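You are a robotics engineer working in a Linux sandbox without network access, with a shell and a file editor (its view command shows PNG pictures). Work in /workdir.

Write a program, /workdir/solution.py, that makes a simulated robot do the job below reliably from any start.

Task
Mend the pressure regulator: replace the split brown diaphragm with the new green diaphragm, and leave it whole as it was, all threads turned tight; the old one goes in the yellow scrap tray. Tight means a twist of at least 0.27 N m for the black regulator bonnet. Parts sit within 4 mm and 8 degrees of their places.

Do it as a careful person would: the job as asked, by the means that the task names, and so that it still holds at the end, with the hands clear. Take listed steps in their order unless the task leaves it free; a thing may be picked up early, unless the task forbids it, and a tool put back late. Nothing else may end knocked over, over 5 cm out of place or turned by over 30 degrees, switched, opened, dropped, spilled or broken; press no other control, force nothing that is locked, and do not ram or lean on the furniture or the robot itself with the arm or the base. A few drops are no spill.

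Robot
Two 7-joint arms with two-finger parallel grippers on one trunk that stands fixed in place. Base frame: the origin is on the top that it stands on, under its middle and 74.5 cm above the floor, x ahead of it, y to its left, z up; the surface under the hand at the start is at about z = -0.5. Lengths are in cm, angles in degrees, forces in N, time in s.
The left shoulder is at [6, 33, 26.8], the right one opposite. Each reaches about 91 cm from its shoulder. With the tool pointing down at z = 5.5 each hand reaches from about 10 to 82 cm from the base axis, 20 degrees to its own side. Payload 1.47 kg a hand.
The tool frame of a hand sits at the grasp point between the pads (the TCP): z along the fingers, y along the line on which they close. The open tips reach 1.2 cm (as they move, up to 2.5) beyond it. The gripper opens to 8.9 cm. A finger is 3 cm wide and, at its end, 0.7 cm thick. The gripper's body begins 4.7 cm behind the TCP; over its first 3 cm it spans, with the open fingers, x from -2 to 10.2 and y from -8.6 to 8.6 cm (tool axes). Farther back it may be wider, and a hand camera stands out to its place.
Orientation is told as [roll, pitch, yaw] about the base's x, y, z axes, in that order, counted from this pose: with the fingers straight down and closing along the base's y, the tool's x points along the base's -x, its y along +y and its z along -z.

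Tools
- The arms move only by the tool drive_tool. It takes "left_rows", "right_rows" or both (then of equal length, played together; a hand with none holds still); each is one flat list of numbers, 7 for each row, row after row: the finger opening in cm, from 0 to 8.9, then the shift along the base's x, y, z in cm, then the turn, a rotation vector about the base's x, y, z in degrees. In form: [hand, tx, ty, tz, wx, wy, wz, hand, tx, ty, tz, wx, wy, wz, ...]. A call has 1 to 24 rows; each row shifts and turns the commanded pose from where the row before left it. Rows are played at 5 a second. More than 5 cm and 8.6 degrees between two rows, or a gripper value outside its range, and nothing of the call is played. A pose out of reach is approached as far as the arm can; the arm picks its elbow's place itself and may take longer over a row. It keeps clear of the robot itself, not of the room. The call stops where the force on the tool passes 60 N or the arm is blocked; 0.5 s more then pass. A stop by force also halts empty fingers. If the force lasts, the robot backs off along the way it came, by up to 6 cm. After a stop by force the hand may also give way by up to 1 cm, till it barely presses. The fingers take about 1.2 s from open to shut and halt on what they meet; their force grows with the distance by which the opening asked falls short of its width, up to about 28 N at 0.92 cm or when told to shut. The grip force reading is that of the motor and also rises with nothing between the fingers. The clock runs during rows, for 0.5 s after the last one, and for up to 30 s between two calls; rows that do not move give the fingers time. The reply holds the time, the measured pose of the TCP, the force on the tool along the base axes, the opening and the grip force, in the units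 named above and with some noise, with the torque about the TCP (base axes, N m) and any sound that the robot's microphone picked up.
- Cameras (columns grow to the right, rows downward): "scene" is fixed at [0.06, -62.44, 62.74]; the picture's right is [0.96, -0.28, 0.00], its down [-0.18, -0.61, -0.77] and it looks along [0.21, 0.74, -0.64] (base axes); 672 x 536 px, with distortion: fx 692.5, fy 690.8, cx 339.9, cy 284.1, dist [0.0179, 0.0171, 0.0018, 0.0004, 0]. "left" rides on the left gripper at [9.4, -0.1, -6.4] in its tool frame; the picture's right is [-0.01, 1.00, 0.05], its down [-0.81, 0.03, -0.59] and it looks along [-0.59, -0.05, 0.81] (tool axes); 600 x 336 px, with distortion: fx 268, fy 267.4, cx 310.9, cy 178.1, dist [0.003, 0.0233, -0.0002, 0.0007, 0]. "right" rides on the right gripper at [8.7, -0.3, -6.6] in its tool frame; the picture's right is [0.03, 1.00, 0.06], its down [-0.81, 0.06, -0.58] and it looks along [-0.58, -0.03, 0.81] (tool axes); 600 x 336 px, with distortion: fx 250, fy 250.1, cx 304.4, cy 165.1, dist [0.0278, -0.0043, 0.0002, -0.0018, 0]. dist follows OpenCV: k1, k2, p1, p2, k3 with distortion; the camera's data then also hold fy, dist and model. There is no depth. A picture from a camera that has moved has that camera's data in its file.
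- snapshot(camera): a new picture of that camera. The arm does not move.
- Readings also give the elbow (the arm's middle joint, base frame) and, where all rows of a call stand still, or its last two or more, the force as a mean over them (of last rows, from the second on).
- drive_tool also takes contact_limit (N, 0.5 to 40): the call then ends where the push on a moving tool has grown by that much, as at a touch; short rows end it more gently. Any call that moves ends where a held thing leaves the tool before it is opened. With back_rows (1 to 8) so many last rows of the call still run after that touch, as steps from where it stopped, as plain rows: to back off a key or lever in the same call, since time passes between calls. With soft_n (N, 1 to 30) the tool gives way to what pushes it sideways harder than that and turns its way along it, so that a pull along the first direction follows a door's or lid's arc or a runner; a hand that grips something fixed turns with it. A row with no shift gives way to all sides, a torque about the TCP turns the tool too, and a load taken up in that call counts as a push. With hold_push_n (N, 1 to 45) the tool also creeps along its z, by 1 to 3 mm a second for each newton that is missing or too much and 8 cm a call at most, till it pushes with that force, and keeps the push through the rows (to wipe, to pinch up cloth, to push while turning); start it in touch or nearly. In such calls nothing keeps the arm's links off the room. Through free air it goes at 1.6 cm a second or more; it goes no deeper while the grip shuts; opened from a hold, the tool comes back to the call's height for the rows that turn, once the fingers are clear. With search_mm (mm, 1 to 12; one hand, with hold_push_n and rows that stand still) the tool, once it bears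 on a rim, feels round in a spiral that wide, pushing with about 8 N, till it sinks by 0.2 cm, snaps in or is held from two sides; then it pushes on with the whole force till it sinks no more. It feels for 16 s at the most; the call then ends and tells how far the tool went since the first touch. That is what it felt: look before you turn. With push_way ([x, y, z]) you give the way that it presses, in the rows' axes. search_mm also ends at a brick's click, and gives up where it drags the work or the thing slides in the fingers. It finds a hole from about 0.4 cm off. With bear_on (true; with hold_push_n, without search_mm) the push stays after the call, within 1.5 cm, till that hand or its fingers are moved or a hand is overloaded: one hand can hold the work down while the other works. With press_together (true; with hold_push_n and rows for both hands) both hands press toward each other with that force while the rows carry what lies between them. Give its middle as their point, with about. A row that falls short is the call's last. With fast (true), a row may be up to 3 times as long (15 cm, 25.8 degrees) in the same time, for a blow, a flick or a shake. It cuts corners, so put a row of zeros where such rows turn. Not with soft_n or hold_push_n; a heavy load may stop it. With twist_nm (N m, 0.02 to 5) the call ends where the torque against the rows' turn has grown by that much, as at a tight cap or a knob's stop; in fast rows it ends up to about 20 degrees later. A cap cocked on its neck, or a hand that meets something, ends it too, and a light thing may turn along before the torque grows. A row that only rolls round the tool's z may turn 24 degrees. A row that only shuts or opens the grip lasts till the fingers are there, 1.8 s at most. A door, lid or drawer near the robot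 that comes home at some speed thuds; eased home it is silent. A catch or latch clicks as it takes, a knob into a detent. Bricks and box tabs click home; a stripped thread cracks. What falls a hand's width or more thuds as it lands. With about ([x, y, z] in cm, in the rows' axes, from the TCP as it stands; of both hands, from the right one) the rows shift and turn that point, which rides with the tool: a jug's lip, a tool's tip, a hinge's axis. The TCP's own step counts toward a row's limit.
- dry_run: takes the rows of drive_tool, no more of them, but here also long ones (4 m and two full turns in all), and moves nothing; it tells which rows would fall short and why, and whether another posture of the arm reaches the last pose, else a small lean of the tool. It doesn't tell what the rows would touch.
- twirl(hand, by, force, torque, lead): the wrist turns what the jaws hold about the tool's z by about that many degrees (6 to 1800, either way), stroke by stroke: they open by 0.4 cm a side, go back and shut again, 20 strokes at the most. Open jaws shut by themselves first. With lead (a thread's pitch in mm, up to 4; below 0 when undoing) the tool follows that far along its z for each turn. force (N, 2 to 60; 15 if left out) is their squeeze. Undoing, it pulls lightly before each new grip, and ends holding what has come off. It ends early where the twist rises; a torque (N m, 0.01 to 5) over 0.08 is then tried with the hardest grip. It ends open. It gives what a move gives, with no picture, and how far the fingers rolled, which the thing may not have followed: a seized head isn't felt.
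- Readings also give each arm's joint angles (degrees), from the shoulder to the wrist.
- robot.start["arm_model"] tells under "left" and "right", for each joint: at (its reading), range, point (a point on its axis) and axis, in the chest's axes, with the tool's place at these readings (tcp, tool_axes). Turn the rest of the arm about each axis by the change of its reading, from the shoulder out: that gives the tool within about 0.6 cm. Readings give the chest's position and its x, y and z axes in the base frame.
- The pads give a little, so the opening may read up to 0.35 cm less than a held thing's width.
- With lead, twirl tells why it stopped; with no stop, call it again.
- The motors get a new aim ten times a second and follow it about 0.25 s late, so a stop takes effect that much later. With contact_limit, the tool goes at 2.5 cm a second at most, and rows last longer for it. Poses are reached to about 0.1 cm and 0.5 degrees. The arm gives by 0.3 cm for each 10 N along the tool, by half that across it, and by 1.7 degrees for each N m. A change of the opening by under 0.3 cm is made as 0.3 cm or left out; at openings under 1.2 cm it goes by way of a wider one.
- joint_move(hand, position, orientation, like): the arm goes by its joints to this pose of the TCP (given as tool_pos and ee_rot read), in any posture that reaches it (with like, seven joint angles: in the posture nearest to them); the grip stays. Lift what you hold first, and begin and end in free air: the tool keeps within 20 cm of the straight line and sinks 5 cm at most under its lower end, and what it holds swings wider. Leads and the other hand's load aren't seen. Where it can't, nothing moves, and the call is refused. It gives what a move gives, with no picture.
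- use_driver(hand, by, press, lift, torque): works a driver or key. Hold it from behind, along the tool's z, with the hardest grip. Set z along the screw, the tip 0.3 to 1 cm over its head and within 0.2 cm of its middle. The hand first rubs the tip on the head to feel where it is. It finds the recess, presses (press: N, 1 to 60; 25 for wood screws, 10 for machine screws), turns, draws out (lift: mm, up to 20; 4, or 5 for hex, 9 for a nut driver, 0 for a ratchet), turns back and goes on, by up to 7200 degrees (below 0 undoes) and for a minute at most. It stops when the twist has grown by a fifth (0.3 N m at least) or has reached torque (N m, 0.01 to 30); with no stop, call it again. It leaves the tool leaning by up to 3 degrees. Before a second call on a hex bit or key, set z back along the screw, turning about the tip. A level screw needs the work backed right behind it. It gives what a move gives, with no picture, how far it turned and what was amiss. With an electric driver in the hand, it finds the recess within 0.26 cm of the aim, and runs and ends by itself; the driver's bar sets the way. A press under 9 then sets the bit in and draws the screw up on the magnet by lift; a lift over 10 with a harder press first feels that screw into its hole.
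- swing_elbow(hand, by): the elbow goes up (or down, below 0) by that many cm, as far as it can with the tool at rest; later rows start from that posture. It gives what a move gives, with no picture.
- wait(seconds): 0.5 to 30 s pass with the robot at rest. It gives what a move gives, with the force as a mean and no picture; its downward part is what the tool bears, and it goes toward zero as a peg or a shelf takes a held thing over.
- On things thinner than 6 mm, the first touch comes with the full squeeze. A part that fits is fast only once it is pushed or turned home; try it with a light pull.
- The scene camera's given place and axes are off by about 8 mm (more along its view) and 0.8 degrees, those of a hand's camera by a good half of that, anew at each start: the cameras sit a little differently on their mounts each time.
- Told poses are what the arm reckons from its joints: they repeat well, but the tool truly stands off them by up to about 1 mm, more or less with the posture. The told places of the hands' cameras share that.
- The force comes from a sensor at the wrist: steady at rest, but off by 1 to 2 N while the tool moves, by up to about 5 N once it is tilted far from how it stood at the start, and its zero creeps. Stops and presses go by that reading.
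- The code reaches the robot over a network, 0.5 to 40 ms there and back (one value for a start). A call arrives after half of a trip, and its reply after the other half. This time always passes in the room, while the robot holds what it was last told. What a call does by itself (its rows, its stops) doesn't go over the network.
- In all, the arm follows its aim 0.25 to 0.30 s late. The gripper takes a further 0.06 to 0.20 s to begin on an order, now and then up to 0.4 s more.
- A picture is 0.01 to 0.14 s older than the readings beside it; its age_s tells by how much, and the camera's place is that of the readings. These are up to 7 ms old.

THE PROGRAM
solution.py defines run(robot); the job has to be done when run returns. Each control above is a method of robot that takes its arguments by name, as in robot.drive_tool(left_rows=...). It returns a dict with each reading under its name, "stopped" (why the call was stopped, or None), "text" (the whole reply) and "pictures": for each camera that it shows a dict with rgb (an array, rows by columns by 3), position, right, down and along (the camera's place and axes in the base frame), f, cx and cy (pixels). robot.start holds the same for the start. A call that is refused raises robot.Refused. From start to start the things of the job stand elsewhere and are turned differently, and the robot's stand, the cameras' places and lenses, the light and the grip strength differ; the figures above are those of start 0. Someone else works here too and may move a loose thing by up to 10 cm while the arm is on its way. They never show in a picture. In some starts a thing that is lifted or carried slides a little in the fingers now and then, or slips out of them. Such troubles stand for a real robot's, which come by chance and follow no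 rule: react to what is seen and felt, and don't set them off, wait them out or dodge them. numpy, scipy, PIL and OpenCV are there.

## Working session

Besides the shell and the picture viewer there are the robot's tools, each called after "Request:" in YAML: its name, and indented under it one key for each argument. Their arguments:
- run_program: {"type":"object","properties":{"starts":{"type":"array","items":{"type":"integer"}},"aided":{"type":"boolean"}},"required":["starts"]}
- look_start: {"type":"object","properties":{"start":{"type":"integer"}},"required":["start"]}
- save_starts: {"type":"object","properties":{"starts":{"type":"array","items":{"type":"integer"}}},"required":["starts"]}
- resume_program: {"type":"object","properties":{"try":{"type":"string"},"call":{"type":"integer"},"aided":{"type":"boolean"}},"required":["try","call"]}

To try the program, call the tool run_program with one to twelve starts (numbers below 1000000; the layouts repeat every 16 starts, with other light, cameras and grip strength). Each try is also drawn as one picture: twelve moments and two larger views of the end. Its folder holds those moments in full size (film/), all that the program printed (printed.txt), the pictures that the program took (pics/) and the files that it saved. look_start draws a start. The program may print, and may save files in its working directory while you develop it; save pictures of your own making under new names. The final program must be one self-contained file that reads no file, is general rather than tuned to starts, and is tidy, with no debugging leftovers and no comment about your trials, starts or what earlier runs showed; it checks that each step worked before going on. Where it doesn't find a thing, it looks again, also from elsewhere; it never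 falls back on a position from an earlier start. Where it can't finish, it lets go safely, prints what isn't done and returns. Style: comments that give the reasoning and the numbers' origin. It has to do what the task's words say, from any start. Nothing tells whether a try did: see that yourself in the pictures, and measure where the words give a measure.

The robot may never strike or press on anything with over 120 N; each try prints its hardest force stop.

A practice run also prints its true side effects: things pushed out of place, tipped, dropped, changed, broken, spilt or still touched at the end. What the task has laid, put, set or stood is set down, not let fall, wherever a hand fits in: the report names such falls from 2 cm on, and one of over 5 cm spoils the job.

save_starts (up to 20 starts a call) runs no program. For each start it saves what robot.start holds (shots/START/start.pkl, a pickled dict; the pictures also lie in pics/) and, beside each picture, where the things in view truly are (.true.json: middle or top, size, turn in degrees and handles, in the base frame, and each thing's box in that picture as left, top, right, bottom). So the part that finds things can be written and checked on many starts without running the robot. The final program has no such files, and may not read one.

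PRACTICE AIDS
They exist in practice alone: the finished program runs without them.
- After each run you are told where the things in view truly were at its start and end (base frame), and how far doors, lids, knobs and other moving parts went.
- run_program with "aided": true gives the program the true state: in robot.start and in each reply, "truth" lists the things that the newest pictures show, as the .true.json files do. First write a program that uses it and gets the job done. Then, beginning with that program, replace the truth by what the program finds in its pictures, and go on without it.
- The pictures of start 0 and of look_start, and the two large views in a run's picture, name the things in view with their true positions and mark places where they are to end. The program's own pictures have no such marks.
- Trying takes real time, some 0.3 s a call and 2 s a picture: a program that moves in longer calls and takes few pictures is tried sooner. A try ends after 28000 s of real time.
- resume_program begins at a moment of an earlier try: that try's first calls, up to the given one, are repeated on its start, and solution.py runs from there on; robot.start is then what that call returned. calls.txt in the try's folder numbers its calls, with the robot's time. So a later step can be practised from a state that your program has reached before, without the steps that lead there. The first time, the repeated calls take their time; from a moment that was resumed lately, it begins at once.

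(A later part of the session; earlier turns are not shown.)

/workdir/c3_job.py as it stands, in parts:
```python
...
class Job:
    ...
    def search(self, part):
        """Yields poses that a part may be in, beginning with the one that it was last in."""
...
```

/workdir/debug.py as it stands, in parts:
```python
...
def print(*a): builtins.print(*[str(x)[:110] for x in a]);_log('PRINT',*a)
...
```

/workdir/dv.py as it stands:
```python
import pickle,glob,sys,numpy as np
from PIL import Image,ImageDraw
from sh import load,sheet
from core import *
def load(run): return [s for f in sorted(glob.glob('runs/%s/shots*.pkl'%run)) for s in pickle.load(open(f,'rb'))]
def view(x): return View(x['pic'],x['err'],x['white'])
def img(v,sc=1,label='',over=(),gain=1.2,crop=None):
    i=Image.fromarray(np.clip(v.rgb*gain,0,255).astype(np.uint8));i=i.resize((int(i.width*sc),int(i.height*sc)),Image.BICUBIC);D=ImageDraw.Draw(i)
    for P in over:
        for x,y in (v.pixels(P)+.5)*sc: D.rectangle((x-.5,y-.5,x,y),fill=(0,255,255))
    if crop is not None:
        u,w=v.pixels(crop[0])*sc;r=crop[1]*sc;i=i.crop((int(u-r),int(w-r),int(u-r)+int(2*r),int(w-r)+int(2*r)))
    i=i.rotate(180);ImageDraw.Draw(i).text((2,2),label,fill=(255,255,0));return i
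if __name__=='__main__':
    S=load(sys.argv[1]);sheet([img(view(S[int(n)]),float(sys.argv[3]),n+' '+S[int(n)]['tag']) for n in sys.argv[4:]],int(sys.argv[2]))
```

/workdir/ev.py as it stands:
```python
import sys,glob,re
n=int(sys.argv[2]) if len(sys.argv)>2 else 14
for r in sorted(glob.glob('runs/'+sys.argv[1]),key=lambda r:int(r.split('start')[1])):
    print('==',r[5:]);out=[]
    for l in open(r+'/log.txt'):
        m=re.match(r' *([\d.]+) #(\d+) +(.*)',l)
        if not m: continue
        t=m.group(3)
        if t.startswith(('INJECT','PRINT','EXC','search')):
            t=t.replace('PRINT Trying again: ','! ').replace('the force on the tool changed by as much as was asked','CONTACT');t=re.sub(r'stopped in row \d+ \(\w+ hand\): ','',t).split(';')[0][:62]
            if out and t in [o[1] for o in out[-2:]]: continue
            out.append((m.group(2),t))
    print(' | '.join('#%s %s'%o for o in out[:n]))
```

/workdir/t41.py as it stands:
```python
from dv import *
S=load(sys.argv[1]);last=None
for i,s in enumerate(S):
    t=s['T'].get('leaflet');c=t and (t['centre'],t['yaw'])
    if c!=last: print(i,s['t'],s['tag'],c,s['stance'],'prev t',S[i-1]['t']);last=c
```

```bash
cd /workdir && python ev.py '037_*' 24; n=$(grep -n "put_on <bonnet" runs/037_start123/log.txt | head -1 | cut -d: -f1); sed -n "$((n-2)),$((n+70))p" runs/037_start123/log.txt | grep -v " dry " | cut -c1-150 | head -30;  n=$(grep -n " unscrew" runs/037_start123/log.txt | head -1 | cut -d: -f1); sed -n "$((n)),$((n+30))p" runs/037_start123/log.txt | grep -v " dry " | cut -c1-110
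```

```text
== 037_start118
#185 INJECT <bonnet> Pose([23.99 -8.99 13.05] t0 h173) | #185 ! drop bonnet | #394 INJECT <new diaphragm> Pose([ 50.02 -41.26   9.24] t0 h-68) | #394 ! drop new diaphragm | #432 ! the new diaphragm slipped | #609 INJECT <slip ring> Pose([30.05 -1.06  9.38] t0 h173) | #609 ! drop slip ring | #780 INJECT <spring seat> Pose([37.63 -6.88 10.01] t0 h159) | #780 ! drop spring seat | #1183 PRINT The regulator is mended and the old diaphragm is in the 
== 037_start123
#172 INJECT <bonnet> Pose([ 32.03 -12.99  13.76] t0 h158) | #172 ! drop bonnet | #328 ! the bonnet was not found | #987 INJECT <spring seat> Pose([ 29.99 -14.97  10.75] t0 h-23) | #987 ! drop spring seat | #1237 INJECT <old diaphragm> Pose([ 26.83 -46.05  10.03] t0 h-92) | #1237 ! drop old diaphragm | #1478 INJECT <new diaphragm> Pose([ 29.67 -29.71   7.55] t0 h0) | #1478 ! drop new diaphragm | #1595 INJECT <slip ring> Pose([ 28.88 -27.89   9.96] t0 h0) | #1595 ! drop slip ring | #2029 ! the bonnet was not found | #2574 PRINT Stopped: the bonnet was not found. Not in place or not t
 112.9 #93    unscrew
 121.8 #101     nudge => St([ 29.6  -29.8   11.16] y68 p0) [ 2.1  0.4 -6.5] 0.02
 125.5 #103      nudge => St([ 29.6  -29.67  11.29] y-52 p0) [ 1.4  2.9 -7.9] 0.00
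 126.6 #104      nudge => St([ 29.6  -29.67  11.29] y-52 p0) [-1.5  2.8 -2.7] 0.00
 127.7 #105     nudge => St([ 29.6  -29.67  11.29] y-52 p0) [-2.9  2.7  0. ] 0.01
 137.2 #113     nudge => St([ 29.6  -29.76  11.28] y68 p0) [-0.7 -2.5 -5.3] 0.02
 140.8 #115      nudge => St([ 29.6  -29.71  11.42] y-52 p0) [ 1.   4.6 -8. ] 0.00
 141.9 #116      nudge => St([ 29.61 -29.71  11.42] y-52 p0) [-1.8  4.5 -2.7] 0.02
 143.1 #117     nudge => St([ 29.61 -29.71  11.42] y-52 p0) [-3.4  4.4  0.1] 0.02
 152.5 #125     nudge => St([ 29.65 -29.77  11.41] y68 p-0) [-4.5  0.8  0.9] 0.06
 156.2 #127      nudge => St([ 29.62 -29.71  11.55] y-52 p-0) [ 2.2  3.5 -7.7] -0.01
 157.3 #128      nudge => St([ 29.63 -29.71  11.55] y-52 p-0) [-0.5  3.5 -2.5] 0.01
 158.5 #129     nudge => St([ 29.63 -29.71  11.55] y-52 p-0) [-2.1  3.3  0.3] 0.01
 168.1 #137     nudge => St([ 29.65 -29.72  11.55] y68 p-0) [ 2.8  0.5 -5.9] 0.02
 171.7 #139      nudge => St([ 29.64 -29.75  11.69] y-52 p-0) [ 3.   0.1 -5.8] 0.05
 172.8 #140      nudge => St([ 29.65 -29.75  11.69] y-52 p-0) [ 1.4  0.  -3.5] 0.05
 174.0 #141     nudge => St([ 29.65 -29.76  11.68] y-52 p-0) [ 0.1 -0.2 -0.3] 0.05
 182.8 #149     nudge => St([ 29.64 -29.75  11.62] y68 p0) [ 2.9  0.5 -5.9] 0.05
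 186.5 #151      nudge => St([ 29.63 -29.72  11.72] y-52 p0) [ 4.3  1.1 -8.2] 0.00
 187.6 #152      nudge => St([ 29.63 -29.74  11.72] y-52 p0) [ 0.6  3.2 -3.5] -0.03
 188.8 #153     nudge => St([ 29.64 -29.73  11.7 ] y-52 p0) [ 1.2  1.  -0.7] -0.01
 198.1 #161     nudge => St([ 29.62 -29.79  11.69] y68 p-0) [ 3.1  0.6 -5.5] 0.03
 201.7 #163      nudge => St([ 29.59 -29.71  12.07] y-52 p-0) [ 0.2 -0.1 -0.9] 0.03
 202.8 #164      nudge => St([ 29.61 -29.7   12.22] y-52 p-0) [ 0.2 -0.2 -1. ] 0.02
 204.0 #165      nudge => St([ 29.61 -29.73  12.5 ] y-52 p-0) [ 0.3 -0.2 -1. ] 0.01
 205.1 #166      nudge => St([ 29.61 -29.71  12.65] y-52 p-0) [ 0.2  0.  -0.9] 0.01
 205.8 #167   take => <bonnet> gap 3.57 N 27.60 w 3.67 F [ 0.2  0.  -1. ] [  24.  -44.  -18.  169.  -16.   54.
 205.8 #167  park
 208.1 #172    INJECT <bonnet> Pose([ 32.03 -12.99  13.76] t0 h158)
 211.9 #172 PRINT Trying again: drop bonnet
 222.3 #183   locate => <bonnet> (0.14 Pose([ 30.04 -22.05   3.55] t99 h83)) (V20 V21) true [  4.  -24.2   1.8sed: invalid option -- '2'
Usage: sed [OPTION]... {script-only-if-no-other-script} [input-file]...

  -n, --quiet, --silent
                 suppress automatic printing of pattern space
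      --debug
                 annotate program execution
  -e script, --expression=script
                 add the script to the commands to be executed
  -f script-file, --file=script-file
                 add the contents of script-file to the commands to be executed
  --follow-symlinks
                 follow symlinks when processing in place
  -i[SUFFIX], --in-place[=SUFFIX]
                 edit files in place (makes backup if SUFFIX supplied)
  -l N, --line-length=N
                 specify the desired line-wrap length for the 'l' command
  --posix
                 disable all GNU extensions.
  -E, -r, --regexp-extended
                 use extended regular expressions in the script
                 (for portability use POSIX -E).
  -s, --separate
                 consider files as separate rather than as a single,
                 continuous long stream.
      --sandbox
                 operate in sandbox mode (disable e/r/w commands).
  -u, --unbuffered
                 load minimal amounts of data from the input files and flush
                 the output buffers more often
  -z, --null-data
                 separate lines by NUL characters
      --help     display this help and exit
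      --version  output version information and exit

If no -e, --expression, -f, or --file option is given, then the first
non-option argument is taken as the sed script to interpret.  All
remaining arguments are names of input files; if no input files are
specified, then the standard input is read.

GNU sed home page: <https://www.gnu.org/software/sed/>.
General help using GNU software: <https://www.gnu.org/gethelp/>.
```

Request:
run_program:
  starts: [128,129,130,131,132,133,135,136,137,138]
  aided: true

```text
start 128: the program ran to its end; ended at 1160 s after 1043 calls; force stops 0; side effects: none; picture: runs/038_start128/film.png
truly, at the start (base frame, cm): new green diaphragm middle [14.7, 1.9, 0.3], turned -161.0 degrees; black regulator bonnet middle [29.2, 6.2, 7.9], turned -89.0 degrees; red adjusting cap middle [29.2, 6.2, 11.5], turned -89.0 degrees; yellow scrap tray top [27.6, -7.2, -0.1], turned -18.0 degrees; regulator leaflet middle [52.1, 1.2, 12.8], turned -86.0 degrees; yellow scrap tray middle [27.6, -7.2, 0.7], turned -18.0 degrees; red hose plug middle [31.0, 47.6, 0.2], turned -54.0 degrees
truly, at the end (base frame, cm): new green diaphragm middle [29.3, 6.2, 5.6], turned -133.0 degrees; black regulator bonnet middle [29.2, 6.2, 7.9], turned 146.0 degrees; red adjusting cap middle [29.2, 6.2, 11.5], turned 146.0 degrees; split brown diaphragm middle [27.7, -7.1, 0.7], turned -98.0 degrees; yellow scrap tray top [27.6, -7.1, -0.1], turned -18.0 degrees
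The regulator is mended and the old diaphragm is in the tray.

start 129: the program ran to its end; ended at 1906 s after 1775 calls; force stops 0; side effects: none; picture: runs/038_start129/film.png
truly, at the start (base frame, cm): new green diaphragm middle [26.2, -14.2, -0.1], turned 40.0 degrees; black regulator bonnet middle [20.8, 14.4, 7.9], turned -86.0 degrees; red adjusting cap middle [20.8, 14.4, 11.6], turned -86.0 degrees; yellow scrap tray top [17.3, -2.1, -0.5], turned -81.0 degrees; regulator leaflet middle [44.1, 16.4, 12.8], turned -86.0 degrees
truly, at the end (base frame, cm): new green diaphragm middle [26.2, -14.2, -0.1], turned 40.0 degrees; white slip ring middle [26.3, -2.2, -0.4], turned -31.0 degrees; yellow range spring middle [32.8, 15.0, 0.1], turned -158.0 degrees; black regulator bonnet middle [27.4, 3.7, 3.0], turned 45.0 degrees; red adjusting cap middle [27.4, 3.7, 6.7], turned 45.0 degrees; split brown diaphragm middle [23.3, -2.9, 0.8], turned 172.0 degrees; yellow scrap tray top [17.3, -2.1, -0.5], turned -81.0 degrees
Stopped: the arm fell short. Not in place or not tight: old diaphragm, new diaphragm, slip ring, spring, spring seat, bonnet.

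start 130: the program ran to its end; ended at 1439 s after 1236 calls; force stops 0; side effects: none; picture: runs/038_start130/film.png
truly, at the start (base frame, cm): new green diaphragm middle [49.8, -16.7, 0.4], turned 175.0 degrees; black regulator bonnet middle [26.3, 11.0, 8.8], turned -83.0 degrees; red adjusting cap middle [26.3, 11.0, 12.8], turned -83.0 degrees; yellow scrap tray top [12.3, 2.9, 0.0], turned 82.0 degrees; regulator leaflet middle [50.9, 9.4, 13.0], turned -83.0 degrees; red hose plug middle [25.9, 49.7, 0.3], turned -83.0 degrees
truly, at the end (base frame, cm): black regulator bonnet middle [26.3, 11.0, 8.8], turned -175.0 degrees; red adjusting cap middle [26.3, 11.0, 12.8], turned -175.0 degrees; split brown diaphragm middle [13.9, 4.5, 0.8], turned -158.0 degrees; yellow scrap tray top [12.3, 2.9, 0.0], turned 82.0 degrees
The regulator is mended and the old diaphragm is in the tray.

start 131: the program ran to its end; ended at 1289 s after 1135 calls; force stops 0; side effects: none; picture: runs/038_start131/film.png
truly, at the start (base frame, cm): new green diaphragm middle [13.7, -2.1, -0.1], turned -147.0 degrees; black regulator bonnet middle [33.3, -11.3, 7.7], turned -91.0 degrees; red adjusting cap middle [33.3, -11.3, 11.3], turned -91.0 degrees; yellow scrap tray top [15.2, -16.7, -0.4], turned 147.0 degrees; regulator leaflet middle [54.3, -19.9, 12.0], turned -95.0 degrees
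truly, at the end (base frame, cm): new green diaphragm middle [33.3, -11.3, 5.3], turned -83.0 degrees; black regulator bonnet middle [33.3, -11.3, 7.7], turned 57.0 degrees; red adjusting cap middle [33.3, -11.3, 11.3], turned 57.0 degrees; split brown diaphragm middle [15.3, -16.6, 0.3], turned -69.0 degrees; yellow scrap tray top [15.2, -16.6, -0.4], turned 147.0 degrees; regulator leaflet middle [55.0, -20.4, 12.0], turned -97.0 degrees
The regulator is mended and the old diaphragm is in the tray.

start 132: the program ran to its end; ended at 1372 s after 1514 calls; force stops 0; side effects: none; picture: runs/038_start132/film.png
truly, at the start (base frame, cm): new green diaphragm middle [22.0, -26.3, 0.6], turned 161.0 degrees; black regulator bonnet middle [37.5, -22.9, 8.3], turned -89.0 degrees; red adjusting cap middle [37.5, -22.9, 11.9], turned -89.0 degrees; yellow scrap tray top [44.3, -41.8, 0.3], turned -75.0 degrees; yellow scrap tray middle [44.3, -41.8, 0.9], turned -75.0 degrees; regulator leaflet middle [63.2, -31.4, 12.5], turned -88.0 degrees
truly, at the end (base frame, cm): black regulator bonnet middle [37.5, -22.9, 8.3], turned -95.0 degrees; red adjusting cap middle [37.5, -22.9, 11.9], turned -95.0 degrees; split brown diaphragm middle [44.4, -42.0, 1.0], turned -120.0 degrees; yellow scrap tray top [44.3, -41.8, 0.3], turned -75.0 degrees; yellow scrap tray middle [44.3, -41.8, 0.9], turned -75.0 degrees; regulator leaflet middle [63.2, -31.4, 12.5], turned -88.0 degrees
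The regulator is mended and the old diaphragm is in the tray.

start 133: the program ran to its end; ended at 888 s after 801 calls; force stops 0; side effects: none; picture: runs/038_start133/film.png
truly, at the start (base frame, cm): new green diaphragm middle [23.1, -13.9, 0.8], turned 166.0 degrees; black regulator bonnet middle [26.0, 18.0, 8.9], turned -86.0 degrees; red adjusting cap middle [26.0, 18.0, 12.7], turned -86.0 degrees; yellow scrap tray top [23.8, -3.6, 0.4], turned -68.0 degrees; regulator leaflet middle [49.6, 23.9, 12.9], turned -88.0 degrees; yellow scrap tray middle [23.8, -3.6, 1.0], turned -68.0 degrees
truly, at the end (base frame, cm): new green diaphragm middle [26.0, 18.0, 6.4], turned -76.0 degrees; black regulator bonnet middle [26.0, 18.0, 8.9], turned 75.0 degrees; red adjusting cap middle [26.0, 18.0, 12.7], turned 75.0 degrees; split brown diaphragm middle [23.9, -3.6, 1.2], turned -97.0 degrees; yellow scrap tray top [23.8, -3.6, 0.4], turned -68.0 degrees
The regulator is mended and the old diaphragm is in the tray.

start 135: the program ran to its end; ended at 1681 s after 1551 calls; force stops 0; side effects: none; picture: runs/038_start135/film.png
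truly, at the start (base frame, cm): new green diaphragm middle [9.0, -5.5, 0.7], turned -33.0 degrees; black regulator bonnet middle [27.8, 15.9, 8.6], turned -89.0 degrees; red adjusting cap middle [27.8, 15.9, 12.3], turned -89.0 degrees; yellow scrap tray top [30.0, -1.0, 0.3], turned 94.0 degrees; regulator leaflet middle [51.5, 14.1, 13.8], turned -90.0 degrees; red hose plug middle [27.6, 57.9, 0.6], turned -89.0 degrees; yellow scrap tray middle [30.0, -1.0, 1.0], turned 94.0 degrees; yellow hose plug middle [27.3, 70.4, 0.6], turned -89.0 degrees; yellow hose plug middle [27.2, 76.4, 0.6], turned -89.0 degrees
truly, at the end (base frame, cm): new green diaphragm middle [27.9, 15.9, 6.2], turned 127.0 degrees; black regulator bonnet middle [27.8, 15.9, 8.6], turned -27.0 degrees; red adjusting cap middle [27.8, 15.9, 12.3], turned -27.0 degrees; split brown diaphragm middle [30.2, -1.0, 1.1], turned -102.0 degrees; yellow scrap tray top [30.0, -0.9, 0.3], turned 94.0 degrees
The regulator is mended and the old diaphragm is in the tray.

start 136: the program ran to its end; ended at 2381 s after 2310 calls; force stops 0; side effects: none; picture: runs/038_start136/film.png
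truly, at the start (base frame, cm): new green diaphragm middle [1.0, 14.0, 0.7], turned 177.0 degrees; black regulator bonnet middle [26.5, 6.5, 9.0], turned -95.0 degrees; red adjusting cap middle [26.5, 6.5, 12.9], turned -95.0 degrees; yellow scrap tray top [26.3, -10.6, 0.3], turned 24.0 degrees; regulator leaflet middle [51.1, 2.4, 13.0], turned -97.0 degrees; yellow scrap tray middle [26.3, -10.6, 0.9], turned 24.0 degrees; red hose plug middle [33.1, 47.5, 0.6], turned -82.0 degrees; red air hose middle [22.4, 45.7, 0.3]
truly, at the end (base frame, cm): black regulator bonnet middle [26.5, 6.5, 9.0], turned -94.0 degrees; red adjusting cap middle [26.5, 6.5, 12.9], turned -94.0 degrees; split brown diaphragm middle [26.4, -10.7, 1.1], turned -139.0 degrees; yellow scrap tray top [26.3, -10.6, 0.3], turned 24.0 degrees; red hose plug middle [33.0, 47.6, 0.7], turned -82.0 degrees; red air hose middle [22.4, 45.8, 0.3]; red hose plug middle [28.0, 53.7, 0.7], turned -55.0 degrees
The regulator is mended and the old diaphragm is in the tray.

start 137: the program ran to its end; ended at 1239 s after 1097 calls; force stops 0; side effects: none; picture: runs/038_start137/film.png
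truly, at the start (base frame, cm): new green diaphragm middle [19.0, -10.1, 0.3], turned -16.0 degrees; black regulator bonnet middle [26.6, 15.5, 8.0], turned -88.0 degrees; red adjusting cap middle [26.6, 15.5, 11.6], turned -88.0 degrees; yellow scrap tray top [27.6, -4.8, 0.0], turned -78.0 degrees; regulator leaflet middle [49.7, 18.8, 13.8], turned -86.0 degrees; yellow scrap tray middle [27.6, -4.8, 0.7], turned -78.0 degrees
truly, at the end (base frame, cm): new green diaphragm middle [26.6, 15.5, 5.7], turned 32.0 degrees; black regulator bonnet middle [26.6, 15.5, 8.0], turned -37.0 degrees; red adjusting cap middle [26.6, 15.5, 11.6], turned -37.0 degrees; split brown diaphragm middle [38.2, -15.2, 0.7], turned -76.0 degrees; yellow scrap tray top [38.0, -15.0, 0.0], turned -23.0 degrees; yellow scrap tray middle [38.0, -15.0, 0.7], turned -23.0 degrees
The regulator is mended and the old diaphragm is in the tray.

start 138: the program ran to its end; ended at 1438 s after 1316 calls; force stops 0; side effects: none; picture: runs/038_start138/film.png
truly, at the start (base frame, cm): new green diaphragm middle [22.0, -10.4, 0.7], turned -105.0 degrees; black regulator bonnet middle [30.7, 14.1, 8.3], turned -97.0 degrees; red adjusting cap middle [30.7, 14.1, 11.9], turned -97.0 degrees; yellow scrap tray top [34.2, -7.4, 0.4], turned -84.0 degrees; regulator leaflet middle [53.7, 11.0, 13.2], turned -99.0 degrees; yellow scrap tray middle [34.2, -7.4, 1.0], turned -84.0 degrees; red hose plug middle [35.7, 49.6, 0.7], turned -97.0 degrees
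truly, at the end (base frame, cm): black regulator bonnet middle [30.7, 14.1, 8.3], turned -105.0 degrees; red adjusting cap middle [30.7, 14.1, 11.9], turned -105.0 degrees
The regulator is mended and the old diaphragm is in the tray.
```

```bash
cd /workdir && cp core.py bak/core_038.py; python ev.py '038_*' 20 | cut -c1-1100; python t41.py 038_start131; sed 's/leaflet/tray/' t41.py > t42.py; python t42.py 038_start137;  python t42.py 038_start138; grep "locate => <old" runs/038_start138/log.txt | tail -1
```

```text
== 038_start128
#193 INJECT <bonnet> Pose([29.94 23.05 13.18] t0 h7) | #193 ! drop bonnet | #273 INJECT <spring> Pose([31.99 16.97  9.6 ] t0 h2) | #273 ! drop spring | #422 INJECT <old diaphragm> Pose([27.72 -7.16  2.08] t0 h170) | #422 ! drop old diaphragm | #564 INJECT <slip ring> Pose([20.04  3.06  9.56] t0 h0) | #564 ! drop slip ring | #592 ! the slip ring has moved | #1037 PRINT The regulator is mended and the old diaphragm is in the 
== 038_start129
#220 INJECT <bonnet> Pose([23.4   9.4  13.34] t0 h7) | #220 ! drop bonnet | #295 ! the held thing left the tool | #649 ! the spring seat was not found | #1623 ! the arm fell short | #1766 PRINT Stopped: the arm fell short. Not in place or not tight: 
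== 038_start130
#269 INJECT <spring seat> Pose([33.99 -2.94  3.5 ] t0 h-13) | #269 ! drop spring seat | #441 INJECT <old diaphragm> Pose([20.17  7.71 10.44] t0 h0) | #441 ! drop old diaphragm | #651 INJECT <new diaphragm> Pose([ 50.37 -17.31  10.99] t15 h163) | #651 ! drop new diaphragm | #962 INJECT <bonnet> Pose([26.22  0.98 14.28] t0 h178) | #962 ! drop bonnet | #1230 PRINT The regulator is mended and the old diaphragm is in the 
== 038_start131
#196 INJECT <bonnet> Pose([35.39  1.4  12.96] t0 h0) | #196 ! drop bonnet | #277 INJECT <spring seat> Pose([22.   -7.02  1.14] t0 h178) | #277 ! drop spring seat | #454 INJECT <new diaphragm> Pose([26.22 -7.95  9.26] t0 h172) | #454 ! drop new diaphragm | #507 ! CONTACT | #705 INJECT <spring> Pose([ 33.6  -17.2    9.31] t0 h149) | #705 ! drop spring | #1129 PRINT The regulator is mended and the old diaphragm is in the 
== 038_start132
#584 INJECT <new diaphragm> Pose([ 22.64 -26.83  10.33] t15 h143) | #584 ! drop new diaphragm | #626 ! the held thing left the tool | #1090 INJECT <spring seat> Pose([ 37.49 -22.89  10.47] t0 h138) | #1090 ! drop spring seat | #1259 INJECT <bonnet> Pose([ 32.4  -19.93  13.47] t0 h-32) | #1259 ! drop bonnet | #1507 PRINT The regulator is mended and the old diaphragm is in the 
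== 038_start133
#321 INJECT <slip ring> Pose([33.97 -4.97 10.54] t0 h0) | #321 ! drop slip ring | #433 INJECT <new diaphragm> Pose([ 23.04 -13.8   10.49] t0 h0) | #433 ! drop new diaphragm | #795 PRINT The regulator is mended and the old diaphragm is in the 
== 038_start135
#236 INJECT <spring seat> Pose([20.    2.99  6.71] t0 h158) | #236 ! drop spring seat | #452 INJECT <new diaphragm> Pose([ 9.78 -5.41 10.69] t15 h-171) | #452 ! drop new diaphragm | #490 ! the fingers missed the new diaphragm | #536 ! the new diaphragm slipped | #595 ! the arm fell short | #811 ! there was no way to carry the new diaphragm | #1037 INJECT <spring> Pose([31.06 14.7  10.24] t0 h-178) | #1037 ! drop spring | #1539 PRINT The regulator is mended and the old diaphragm is in the 
== 038_start136
#191 INJECT <bonnet> Pose([30.96 16.42 14.36] t0 h0) | #191 ! drop bonnet | #272 INJECT <spring seat> Pose([27.97 20.98  3.97] t0 h31) | #272 ! drop spring seat | #356 INJECT <spring> Pose([16.    8.95 10.51] t0 h173) | #356 ! drop spring | #498 INJECT <new diaphragm> Pose([19.29  8.67 10.56] t0 h-7) | #498 ! drop new diaphragm | #546 ! the arm fell short | #942 ! the held thing left the tool | #1895 ! the bonnet slipped | #2298 PRINT The regulator is mended and the old diaphragm is in the 
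== 038_start137
#235 INJECT <spring seat> Pose([34.05  5.07  3.62] t0 h174) | #235 ! drop spring seat | #328 INJECT <slip ring> Pose([18.15  2.29  9.62] t0 h42) | #328 ! drop slip ring | #427 INJECT <old diaphragm> Pose([27.66 -2.99  9.73] t0 h174) | #427 ! drop old diaphragm | #609 INJECT <new diaphragm> Pose([21.67 -1.13  9.6 ] t0 h0) | #609 ! drop new diaphragm | #1087 PRINT The regulator is mended and the old diaphragm is in the 
== 038_start138
#448 INJECT <slip ring> Pose([30.58 14.12  9.95] t0 h-178) | #448 ! drop slip ring | #967 INJECT <bonnet> Pose([21.99  0.89 13.41] t0 h5) | #967 ! drop bonnet | #1305 PRINT The regulator is mended and the old diaphragm is in the 
0 16.7 set_up/survey/look ([54.3, -19.9, 12.0], -95.0) (array([27.04, 16.99, 37.06]), np.float64(90.1), np.float64(29.5)) prev t 1282.6
135 1076.4 find:spring seat/inspect:spring seat/look ([55.0, -20.4, 12.0], -97.0) (array([ 33.26, -11.24,  15.06]), np.float64(-126.8), np.float64(-0.1)) prev t 1052.7
0 12.1 set_up/survey/look ([27.6, -4.8, 0.7], -78.0) (array([27.06, 17.09, 37.05]), np.float64(89.8), np.float64(29.7)) prev t 1227.9
62 516.8 scrap:old diaphragm/park/check_hold/look ([19.7, -7.5, 4.3], -52.0) (array([18.1 , -3.02,  7.03]), np.float64(38.0), np.float64(0.0)) prev t 501.1
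63 530.4 find:old diaphragm/inspect:old diaphragm/look ([19.8, -7.5, 1.7], -50.0) (array([18.44, -2.92, 11.88]), np.float64(-97.6), np.float64(0.0)) prev t 516.8
67 552.0 scrap:old diaphragm/take:old diaphragm/take:old diaphragm/look ([19.6, -7.4, 1.8], -49.0) (array([19.2 , -3.12,  3.54]), np.float64(-54.6), np.float64(0.0)) prev t 550.6
68 574.4 scrap:old diaphragm/park/check_hold/look ([37.8, -15.3, 4.8], -27.0) (array([ 36.03, -11.  ,   7.08]), np.float64(-24.0), np.float64(0.0)) prev t 552.0
69 586.6 find:old diaphragm/inspect:old diaphragm/look ([38.0, -15.1, 0.7], -23.0) (array([ 36.42, -11.32,  11.97]), np.float64(-129.5), np.float64(0.3)) prev t 574.4
75 631.7 find:old diaphragm/inspect:old diaphragm/look ([38.0, -15.0, 0.7], -23.0) (array([ 38.31, -15.06,  11.91]), np.float64(-135.9), np.float64(0.0)) prev t 621.7
0 12.6 set_up/survey/look ([34.2, -7.4, 1.0], -84.0) (array([27.05, 16.97, 36.99]), np.float64(90.0), np.float64(29.9)) prev t 1426.9
1420.7 #1295   locate => <old diaphragm> (0.74 Pose([34.2  -7.47  0.36] t0 h0)) (V137 V138) true [34.3 -7.4  1.1] 0.30 0
```

```bash
cd /workdir && cat lg.sh; awk '$1>480 && $1<520' runs/038_start137/log.txt | grep -v " dry " | cut -c1-175; echo; awk '$1>1040 && $1<1078' runs/038_start131/log.txt | grep -v " dry " | cut -c1-175; echo; sh lg.sh 038_start129 270 650 150 | head -24;  sh lg.sh 038_start129 1570 1660 200 | head -24
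```

```text
# run from to
awk -v a=$2 -v b=$3 '{n=substr($2,2)+0} n>=a&&n<=b' runs/$1/log.txt | grep -v "refine =>" | sed -e 's/^ *[0-9.]* //' -e 's/  */ /g' -e 's/; the commanded.*//' -e 's/Pose//g' -e 's/ =>//' -e 's/PRINT Trying again:/!/' -e 's/the force on the tool changed by as much as was asked/CONTACT/' | cut -c1-${4:-150} | awk '{k=$0;sub(/^#[0-9]* /,"",k);k=substr(k,1,40)} k!=p{print} {p=k}'
 484.7 #439   locate => <old diaphragm> (0.66 Pose([28.25 -1.02  1.45] t137 h-24)) (V57 V58) true [28.3 -1.1  1.2] -0.30 137
 490.6 #445  find_tray => [27.76 -4.96 -0.01] 12.09 [4.52 5.64]
 491.5 #446 scrap <old diaphragm>
 491.5 #447    best_grasp => (St([28.33 -1.06  2.78] y9 p0) 3.52 5.12 [2.92 2.42 1.92 1.42 0.92 0.42] Pose([-0.07  0.05 -1.32] t137 h-33) 0 False)
 499.6 #453    refine => <old diaphragm> (0.79 Pose([28.24 -1.04  1.45] t137 h-24)) (V60) true [28.3 -1.1  1.2] -0.30 137
 501.1 #455    refine => <old diaphragm> (0.75 Pose([28.24 -1.04  1.45] t137 h-24)) (V61) true [28.3 -1.1  1.2] -0.30 137
 502.4 #456    touch => False St([28.27 -1.05  2.72] y10 p0) goal [28.33 -1.06  2.78] F [-0.5  0.5  0.3] gap 5.07 J [  44.    9.   10.  146.   -3.   26. -132.]
 510.3 #463   take => <old diaphragm> gap 2.28 N 8.00 w 3.52 F [-0.5  0.4 -0.6] [  44.    7.   11.  146.   -3.   27. -132.]
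 510.3 #463  park
 516.8 #470   check_hold => <old diaphragm> N 8.60 Pose([-0.07  0.05 -1.32] t137 h-33) Pose([18.01 -3.03  5.71] t137 h5) true [18.3 -2.9  5.7] 4.00 135

1052.7 #950   check_hold => <bonnet> N 27.50 Pose([ 4.71 -0.   -3.53] t66 h-180) Pose([31.97 11.02  7.23] t0 h-0) true [31.9 11.1 10.8] 7.00 0
1064.1 #953   touch => True St([33.34 10.99  5.11] y-0 p66) goal [33.31 10.99 -0.81] F [ 1.  -0.1  0.6] gap 3.56 J [  29.   67.   20.   60.   24.  104. -138.]

#278 unscrew
#286 nudge St([20.79 14.41 11.22] y133 p-0) [ 0.7 0.9 -2.4] 0.03
#288 nudge St([20.81 14.46 11.4 ] y13 p-0) [ 2.6 3.7 -2.2] 0.00
#289 nudge St([20.75 14.38 11.77] y13 p-0) [ 0.5 0.2 -0.4] 0.01
#290 nudge St([20.78 14.4 11.94] y13 p-0) [ 0.3 0.1 -0.2] 0.02
#291 nudge St([20.77 14.41 12.12] y13 p-0) [ 0. 0. -0.6] 0.02
#292 take <bonnet> gap 3.6 N 27.80 w 3.66 F [ 0. -0.3 -0.5] [ 46. 14. 28. 120. -9. 48. -114.]
#292 park
#295 > stopped in row 6 (right hand): the held thing left the tool
#295 ! stopped in row 6 (right hand): the held thing left the tool
#307 locate <bonnet> (0.14 ([19.2 12.7 17.36] t160 h155)) (V38 V39) true [31.8 6.3 1.4] -2.90 99
#347 fit_any_way_up <bonnet> (0.21 ([29.33 6.49 3.16] t88 h-5)) (V42 V40)
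#347 fit_any_way_up <bonnet> (0.63 ([29.59 9.56 2.01] t100 h-56)) (V42 V40)
#359 locate <bonnet> (0.64 ([29.61 9.49 1.91] t99 h-56)) (V44 V45) true [31.8 6.3 1.4] -2.90 99
#374 locate <spring seat> (0.07 ([20.26 14.78 6.7 ] t49 h-159)) (V46 V47) true [32.3 5.6 1.1] -0.80 100
#398 locate <spring seat> (0.05 ([21.17 13.28 9.56] t49 h109)) (V48 V49) true [32.3 5.6 1.1] -0.80 100
#522 swing_to right St([ 34.01 -33. 39.98] y-35 p0) [ 0. -36. -0. 120. 0. 96. -145.]
#524 swing_to right St([ 20.04 -59.46 49.94] y-152 p0) [-58. -24. -2. 94. -1. 110. -89.]
#526 swing_to right St([-11.16 -57.62 60. ] y145 p0) [-118. -8. -5. 57. -1. 130. -89.]
#526 stand_back right [-118. -8. -5. 57. -1. 130. -89.]
#528 swing_to left St([20.09 59.51 49.98] y152 p0) [-58. -24. -2. 94. -1. 110. -89.]
#530 swing_to left St([33.99 33.06 40.06] y35 p0) [ 1. -36. -1. 120. -0. 96. -144.]
#530 come_forward left [ 1. -36. -1. 120. -0. 96. -144.]
#572 swing_to left St([33.99 33.03 40.08] y35 p-0) [ -0. -36. 0. 120. 0. 95. -146.]
#1575 dry l short: row 2, 3, 4, 5, 6, 7 (row 2: joint 1, 5 at its end (1 is at the shoulder); short by 0.2 cm and 24.0 degrees; another posture of the arm reaches the las
#1577 dry l short: row 2, 3, 4, 5, 6, 7, 8 (row 2: joint 1, 5 at its end (1 is at the shoulder); short by 0.2 cm and 24.0 degrees; another posture of the arm reaches the 
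#1578 dry l short: row 2, 3 (row 2: joint 1, 5 at its end (1 is at the shoulder); short by 0.1 cm and 26.0 degrees; another posture of the arm reaches the last pose)
#1579 dry l short: row 4, 5, 6 (row 4: joint 1, 5 at its end (1 is at the shoulder); short by 0.2 cm and 24.0 degrees; another posture of the arm reaches the last pose)
#1581 dry l short: row 2, 3, 4, 5, 6, 7 (row 2: joint 1, 5 at its end (1 is at the shoulder); short by 0.2 cm and 24.0 degrees; another posture of the arm reaches the las
#1583 dry l short: row 2, 3, 4, 5, 6, 7, 8 (row 2: joint 1, 5 at its end (1 is at the shoulder); short by 0.2 cm and 24.0 degrees; another posture of the arm reaches the 
#1584 dry l short: row 2, 3 (row 2: joint 1, 5 at its end (1 is at the shoulder); short by 0.1 cm and 26.0 degrees; another posture of the arm reaches the last pose)
#1585 dry l short: row 4, 5, 6 (row 4: joint 1, 5 at its end (1 is at the shoulder); short by 0.2 cm and 24.0 degrees; another posture of the arm reaches the last pose)
#1600 dry l short: row 8, 9, 10 (row 8: joint 5, 6 at its end (1 is at the shoulder); short by 0.2 cm and 8.0 degrees; another posture of the arm reaches the last pose)
#1602 dry l short: row 4, 5, 6, 7, 8, 11, 12, 13 (row 4: joint 5, 6 at its end (1 is at the shoulder); short by 9.4 cm and 13.0 degrees; another posture of the arm reache
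#1603 dry l short: row 8, 9, 10 (row 8: joint 5, 6 at its end (1 is at the shoulder); short by 0.2 cm and 18.0 degrees; another posture of the arm reaches the last pose)
#1604 dry l short: row 6, 7, 8, 9, 10 (row 6: joint 5, 6 at its end (1 is at the shoulder); short by 0.1 cm and 7.0 degrees; another posture of the arm reaches the last p
#1606 dry l short: row 4, 5, 6, 7, 8, 10, 11, 12, 13 (row 4: joint 5, 6 at its end (1 is at the shoulder); short by 2.2 cm and 3.0 degrees; another posture of the arm rea
#1622 swing_to right St([ 34.02 -33.07 39.97] y-35 p-0) [ 128. 11. -138. 97. -172. -91. 25.]
#1623 ! the arm fell short
#1634 locate <spring seat> (0.00 ([19.23 14.07 5.4 ] t0 h0)) (V148 V149) true [30.1 -5.3 1.1] -0.90 100
#1634 inspect <spring seat> impossible
#1649 dry l short: row 6, 7, 8, 9, 10, 11 (row 6: joint 6, 7 at its end (1 is at the shoulder); short by 0.2 cm and 8.0 degrees; another posture of the arm reaches the la
#1652 dry l short: row 1, 2, 3, 7, 8, 9, 10, 11, 12, 13 (row 1: joint 5, 6 at its end (1 is at the shoulder); short by 2.6 cm and 0.0 degrees; another posture of the arm 
#1653 dry l short: row 6, 7, 8, 9, 10, 11 (row 6: joint 6, 7 at its end (1 is at the shoulder); short by 0.1 cm and 10.0 degrees; another posture of the arm reaches the l
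#1655 dry l short: row 1, 2, 3, 4, 5, 6, 7, 8, 9, 10, 11 (row 1: joint 5, 6 at its end (1 is at the shoulder); short by 2.6 cm and 0.0 degrees; another posture of the arm
#1656 dry l short: row 6, 7, 8, 9, 10, 11, 12 (row 6: joint 6, 7 at its end (1 is at the shoulder); short by 0.1 cm and 38.0 degrees; another posture of the arm reaches t
#1659 dry l short: row 1, 2, 3, 7, 8, 9, 10, 11, 12, 13, 14 (row 1: joint 5, 6 at its end (1 is at the shoulder); short by 2.6 cm and 0.0 degrees; another posture of the 
#1660 dry l short: row 6, 7, 8, 9, 10, 11, 12 (row 6: joint 6, 7 at its end (1 is at the shoulder); short by 0.2 cm and 40.0 degrees; another posture of the arm reaches t
```

```bash
cd /workdir && sh lg.sh 038_start131 905 950 170 | grep -v " dry "; echo; sh lg.sh 038_start129 572 1625 150 | grep -v " dry \|swing_to\|nudge\|stand_back\|come_forw\|fit_any\|check_hold" | cut -c1-150 | tail -52
```

```text
#909 locate <spring seat> (0.56 ([ 33.26 -11.32 7.65] t0 h0)) (V128 V129) true [ 33.3 -11.3 9.4] 7.70 0
#919 locate <bonnet> (0.72 ([35.13 2.07 2.07] t99 h82)) (V130 V131) true [35.6 5.7 1.4] -2.70 100
#920 put_on <bonnet>
#921 best_grasp (St([35.97 7.88 2.46] y262 p-33) 3.54 5.14 (2.78) ([ 4.71 -0. -3.53] t66 h-180) 66.00 False)
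#931 touch False St([35.95 7.92 2.42] y-98 p-33) goal [35.97 7.88 2.46] F [-1.3 0.5 0. ] gap 5.12 J [ 54. 47. 7. 82. -17. 83. -15.]
#936 take <bonnet> gap 3.56 N 27.30 w 3.54 F [-1. 0.5 -0.8] [ 54. 47. 7. 82. -17. 83. -15.]
#936 park
#950 check_hold <bonnet> N 27.50 ([ 4.71 -0. -3.53] t66 h-180) ([31.97 11.02 7.23] t0 h-0) true [31.9 11.1 10.8] 7.00 0

#600 locate <bonnet> (0.65 ([29.63 9.52 1.96] t99 h-56)) (V66 V67) true [31.8 6.3 1.4] -2.90 99
#601 best_grasp (St([32.06 6.79 2.55] y-19 p0) 7.24 8.84 arr ([-3.18 1.81 -0.59] t99 h-38) 0 False)
#618 touch False St([32.13 6.85 2.47] y-19 p-0) goal [32.06 6.79 2.55] F [ 0.2 -0.5 0.6] gap 8.83 J [ -83. -28. 140. 126. 30. 36. -126.]
#630 take <bonnet> gap 3.55 N 15.50 w 7.24 F [ 0.4 -0.4 -0.7] [ -82. -27. 138. 126. 29. 37. -125.]
#630 park
#648 touch True St([30.97 -0.91 2.59] y-3 p-0) goal [31.08 -0.97 -0.89] F [ 0.4 -0.4 1. ] gap 3.55 J [ -80. -17. 134. 141. 25. 29. -143.]
#649 ! the spring seat was not found
#676 locate <spring seat> (0.11 ([19.09 13.38 6.21] t18 h82)) (V71 V72) true [32.3 5.6 1.1] -0.80 100
#695 locate <spring seat> (0.14 ([21.08 15.99 6.68] t35 h167)) (V73 V74) true [32.3 5.6 1.1] -0.80 100
#716 locate <spring seat> (0.12 ([18.91 14.54 6.77] t16 h-134)) (V75 V76) true [32.3 5.6 1.1] -0.80 100
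#881 locate <spring seat> (0.00 ([32.42 15.88 -1.82] t0 h0)) (V89 V90) true [32.3 5.6 1.1] -0.80 100
#891 locate <spring seat> (0.22 ([33.31 13.67 -0.85] t49 h113)) (V91 V92) true [32.3 5.6 1.1] -0.80 100
#902 locate <spring seat> (0.20 ([22.23 -2.96 -0.22] t43 h54)) (V93 V94) true [32.3 5.6 1.1] -0.80 100
#975 locate <spring seat> (0.22 ([33.31 13.43 -1. ] t49 h109)) (V99 V100) true [32.3 5.6 1.1] -0.80 100
#988 inspect <spring seat> impossible
#1010 inspect <spring seat> impossible
#1042 locate <bonnet> (0.66 ([25.32 -0.64 1.97] t99 h-3)) (V101 V102) true [29.2 -0.8 1.4] -3.00 100
#1043 best_grasp (St([30.58 -0.91 2.56] y-3 p0) 3.66 5.26 (2.88) ([-5.27 -0. -0.59] t99 h0) 0 False)
#1059 touch False St([30.59 -0.87 2.55] y-3 p0) goal [30.58 -0.91 2.56] F [-0.1 -0.6 0.2] gap 5.16 J [ -89. -14. 143. 142. 18. 28. -138.]
#1064 take <bonnet> gap 3.55 N 27.40 w 3.66 F [-0.2 -0.3 -1.4] [ -88. -13. 142. 142. 16. 29. -136.]
#1064 park
#1080 touch True St([30.33 -5.77 2.55] y-64 p-0) goal [30.27 -5.76 -0.89] F [ 0.1 -0.2 -0.4] gap 3.55 J [-101. -7. 150. 150. 8. 24. -73.]
#1081 ! the spring seat was not found
#1099 locate <spring seat> (0.08 ([20.32 12.39 9.76] t0 h0)) (V106 V107) true [30.1 -5.3 1.1] -0.90 100
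#1176 locate <spring seat> (0.12 ([28.51 -2.07 -1.07] t38 h163)) (V112 V113) true [30.1 -5.3 1.1] -0.90 100
#1254 locate <spring seat> (0.06 ([27.51 -2.4 0.94] t103 h70)) (V118 V119) true [30.1 -5.3 1.1] -0.90 100
#1376 locate <spring seat> (0.17 ([32.23 16.33 -1.03] t49 h-67)) (V128 V129) true [30.1 -5.3 1.1] -0.90 100
#1389 inspect <spring seat> impossible
#1421 locate <bonnet> (0.60 ([28.07 -1.01 1.96] t99 h-65)) (V130 V131) true [29.7 -4.5 1.4] -3.00 100
#1422 best_grasp (St([30.56 -6.33 2.41] y115 p-25) 3.66 5.26 (2.88) ([ 5.13 0. -2.89] t74 h-180) 66.00 False)
#1438 touch False St([30.54 -6.31 2.42] y115 p-25) goal [30.56 -6.33 2.41] F [ 0.3 -0.7 0.3] gap 5.21 J [-101. -8. 142. 150. 63. 33. 49.]
#1443 take <bonnet> gap 3.55 N 27.80 w 3.66 F [ 0.1 -0.3 -0.8] [-101. -6. 141. 151. 60. 32. 52.]
#1443 park
#1448 > heard: thud
#1458 touch True St([27.92 2.54 6.19] y-91 p66) goal [27.99 2.45 -0.89] F [-0.5 -0.3 0.8] gap 3.55 J [ -5. 48. 27. 156. -56. -56. -30.]
#1459 ! the spring seat was not found
#1472 locate <spring seat> (0.06 ([20.36 13.76 6.81] t49 h174)) (V135 V136) true [30.1 -5.3 1.1] -0.90 100
#1481 locate <spring seat> (0.09 ([20.16 13.75 6.32] t27 h-150)) (V137 V138) true [30.1 -5.3 1.1] -0.90 100
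#1489 locate <spring seat> (0.15 ([18.91 12.66 7.21] t0 h0)) (V139 V140) true [30.1 -5.3 1.1] -0.90 100
#1623 ! the arm fell short
```

```bash
cd /workdir && cat > t43.py <<'E'
import glob,re,numpy as np,sys
n=0
for r in sorted(glob.glob('runs/'+sys.argv[1])):
    n+=1;out=[];tot=0
    for l in open(r+'/log.txt'):
        m=re.search(r'(take|touch|swing_to) =>.*\[([-\d. ]*)\]$',l.strip())
        if m:
            J=np.array(m.group(2).split(),float)
            if len(J)==7:
                tot+=1
                if max(abs(J[[2,4]]))>90 or J[5]<0: out.append(l.split()[1]+m.group(1)[:2]+str(J.astype(int).tolist()).replace(' ',''))
    if out: print(r[5:],len(out),'/',tot,out[0],out[-1])
print(n)
E
python t43.py '03[0-578]*'; grep -h "dry l short\|fell short" runs/038_start135/log.txt | sed -n '/fell short/{x;p;x;p};h' | cut -c1-200;  sh lg.sh 038_start135 560 596 170 | tail -6;  sh lg.sh 038_start136 520 547 170 | tail -6; sh lg.sh 038_start131 936 950 200
```

```text
031_start49 4 / 44 #907to[56,9,0,152,-151,28,168] #1009ta[58,14,-12,153,143,45,-168]
031_start59 2 / 40 #593to[110,-28,-92,178,21,-24,-63] #594ta[110,-28,-93,178,21,-24,-64]
031_start85 10 / 75 #1178to[-84,-21,156,126,15,35,-161] #1427to[-86,-24,151,106,14,54,-129]
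031_start88 35 / 101 #717to[29,-83,-140,170,-74,39,-78] #2775sw[-93,63,144,116,-36,116,-95]
031_start93 2 / 41 #1061to[27,45,14,167,-3,-85,-14] #1062ta[27,45,14,167,-3,-85,-14]
032_start86 1 / 44 #666to[36,54,13,148,-1,-85,-12] #666to[36,54,13,148,-1,-85,-12]
032_start88 37 / 86 #600to[-72,-27,150,119,13,50,-27] #1723to[-139,18,138,162,-21,33,-105]
032_start89 79 / 182 #536sw[-127,45,151,119,-21,102,-118] #2933to[-91,-21,121,134,30,39,-112]
032_start90 37 / 71 #418sw[-137,42,155,119,-17,100,-124] #1701to[-86,-23,145,111,17,51,-132]
032_start91 8 / 42 #370to[18,-27,-50,177,-100,45,-44] #1084to[27,-1,39,158,-115,19,-36]
032_start92 1 / 39 #795to[36,21,32,164,-123,77,176] #795to[36,21,32,164,-123,77,176]
037_start118 4 / 49 #417to[-24,20,-1,144,117,47,-162] #510ta[20,39,42,156,13,-52,-33]
037_start123 9 / 40 #981ta[154,49,-142,168,33,59,-146] #1352to[162,-24,-117,142,-41,34,-90]
038_start128 1 / 40 #792to[4,-10,26,169,-118,18,-28] #792to[4,-10,26,169,-118,18,-28]
038_start129 36 / 86 #618to[-83,-28,140,126,30,36,-126] #1765sw[129,11,-138,97,-173,-91,26]
038_start130 2 / 49 #520to[86,-71,-117,171,23,-5,-136] #525ta[85,-69,-115,172,24,-4,-134]
038_start131 1 / 43 #794to[98,-38,-134,143,21,59,-150] #794to[98,-38,-134,143,21,59,-150]
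038_start135 4 / 59 #624to[142,-45,-116,178,-37,-1,-77] #1327to[145,-38,-133,144,22,59,-150]
038_start136 23 / 63 #881to[85,-36,-131,142,24,62,-148] #2113to[167,37,-115,150,42,56,-152]
038_start138 12 / 58 #730ta[-102,-29,149,118,24,39,-136] #1175to[-87,-23,147,111,16,51,-131]
82
 621.8 #527   dry l short: row 11 (row 11: the arm would meet the robot's body; short by 9.5 cm and 0.0 degrees; another posture of the arm reaches the last pose)
 704.4 #595 PRINT Trying again: the arm fell short
#576 fit_any_way_up <new diaphragm> (0.76 ([ 4.73 -4.72 1.54] t133 h-122)) (V69 V70)
#585 locate <new diaphragm> (0.62 ([ 4.63 -4.68 1.33] t137 h-124)) (V72 V73) true [ 4.7 -4.7 1.2] -0.40 136
#586 put_on <new diaphragm>
#587 best_grasp (St([ 5.66 -5.76 2.71] y-42 p45) 2.90 4.50 [2.3 1.8 1.3 0.8 0.3] ([-0.07 0.12 -2.02] t117 h-50) 45 False)
#595 ! the arm fell short
#520 dry short: row 10, 11 (row 10: joint 2, 4 at its end (1 is at the shoulder); short by 5.1 cm and 0.0 degrees; another posture of the arm reaches the last pose)
#526 dry short: row 9, 10, 11 (row 9: joint 2, 4 at its end (1 is at the shoulder); short by 0.2 cm and 4.0 degrees; another posture of the arm reaches the last pose)
#527 dry short: row 10, 11 (row 10: joint 2, 4 at its end (1 is at the shoulder); short by 2.1 cm and 0.0 degrees; another posture of the arm reaches the last pose)
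#533 dry short: row 13 (row 13: the arm would meet the robot's body; short by 8.7 cm and 0.0 degrees; another posture of the arm reaches the last pose)
#539 best_grasp (St([17.92 11.51 2.72] y256 p-25) 3.96 5.56 (3.39) ([ 0.12 -0. -1.56] t112 h-180) 66.00 False)
#546 ! the arm fell short
#936 take <bonnet> gap 3.56 N 27.30 w 3.54 F [-1. 0.5 -0.8] [ 54. 47. 7. 82. -17. 83. -15.]
#936 park
#937 dry l short: row 9, 10, 11 (row 9: the arm is stretched; short by 0.0 cm and 11.0 degrees; no clear posture reaches the last pose from here; it does with the tool t
#938 dry l short: row 7, 8, 9, 10, 11 (row 7: the arm is stretched; short by 0.2 cm and 11.0 degrees; no clear posture reaches the last pose from here; it does with the 
#939 dry l short: row 9, 10, 11 (row 9: the arm is stretched; short by 0.1 cm and 8.0 degrees; no clear posture reaches the last pose from here; it does with the tool tu
#941 dry l short: row 10, 11, 12, 13 (row 10: the arm is stretched; short by 1.9 cm and 3.0 degrees; no clear posture reaches the last pose from here; it does with the t
#950 check_hold <bonnet> N 27.50 ([ 4.71 -0. -3.53] t66 h-180) ([31.97 11.02 7.23] t0 h-0) true [31.9 11.1 10.8] 7.00 0
```

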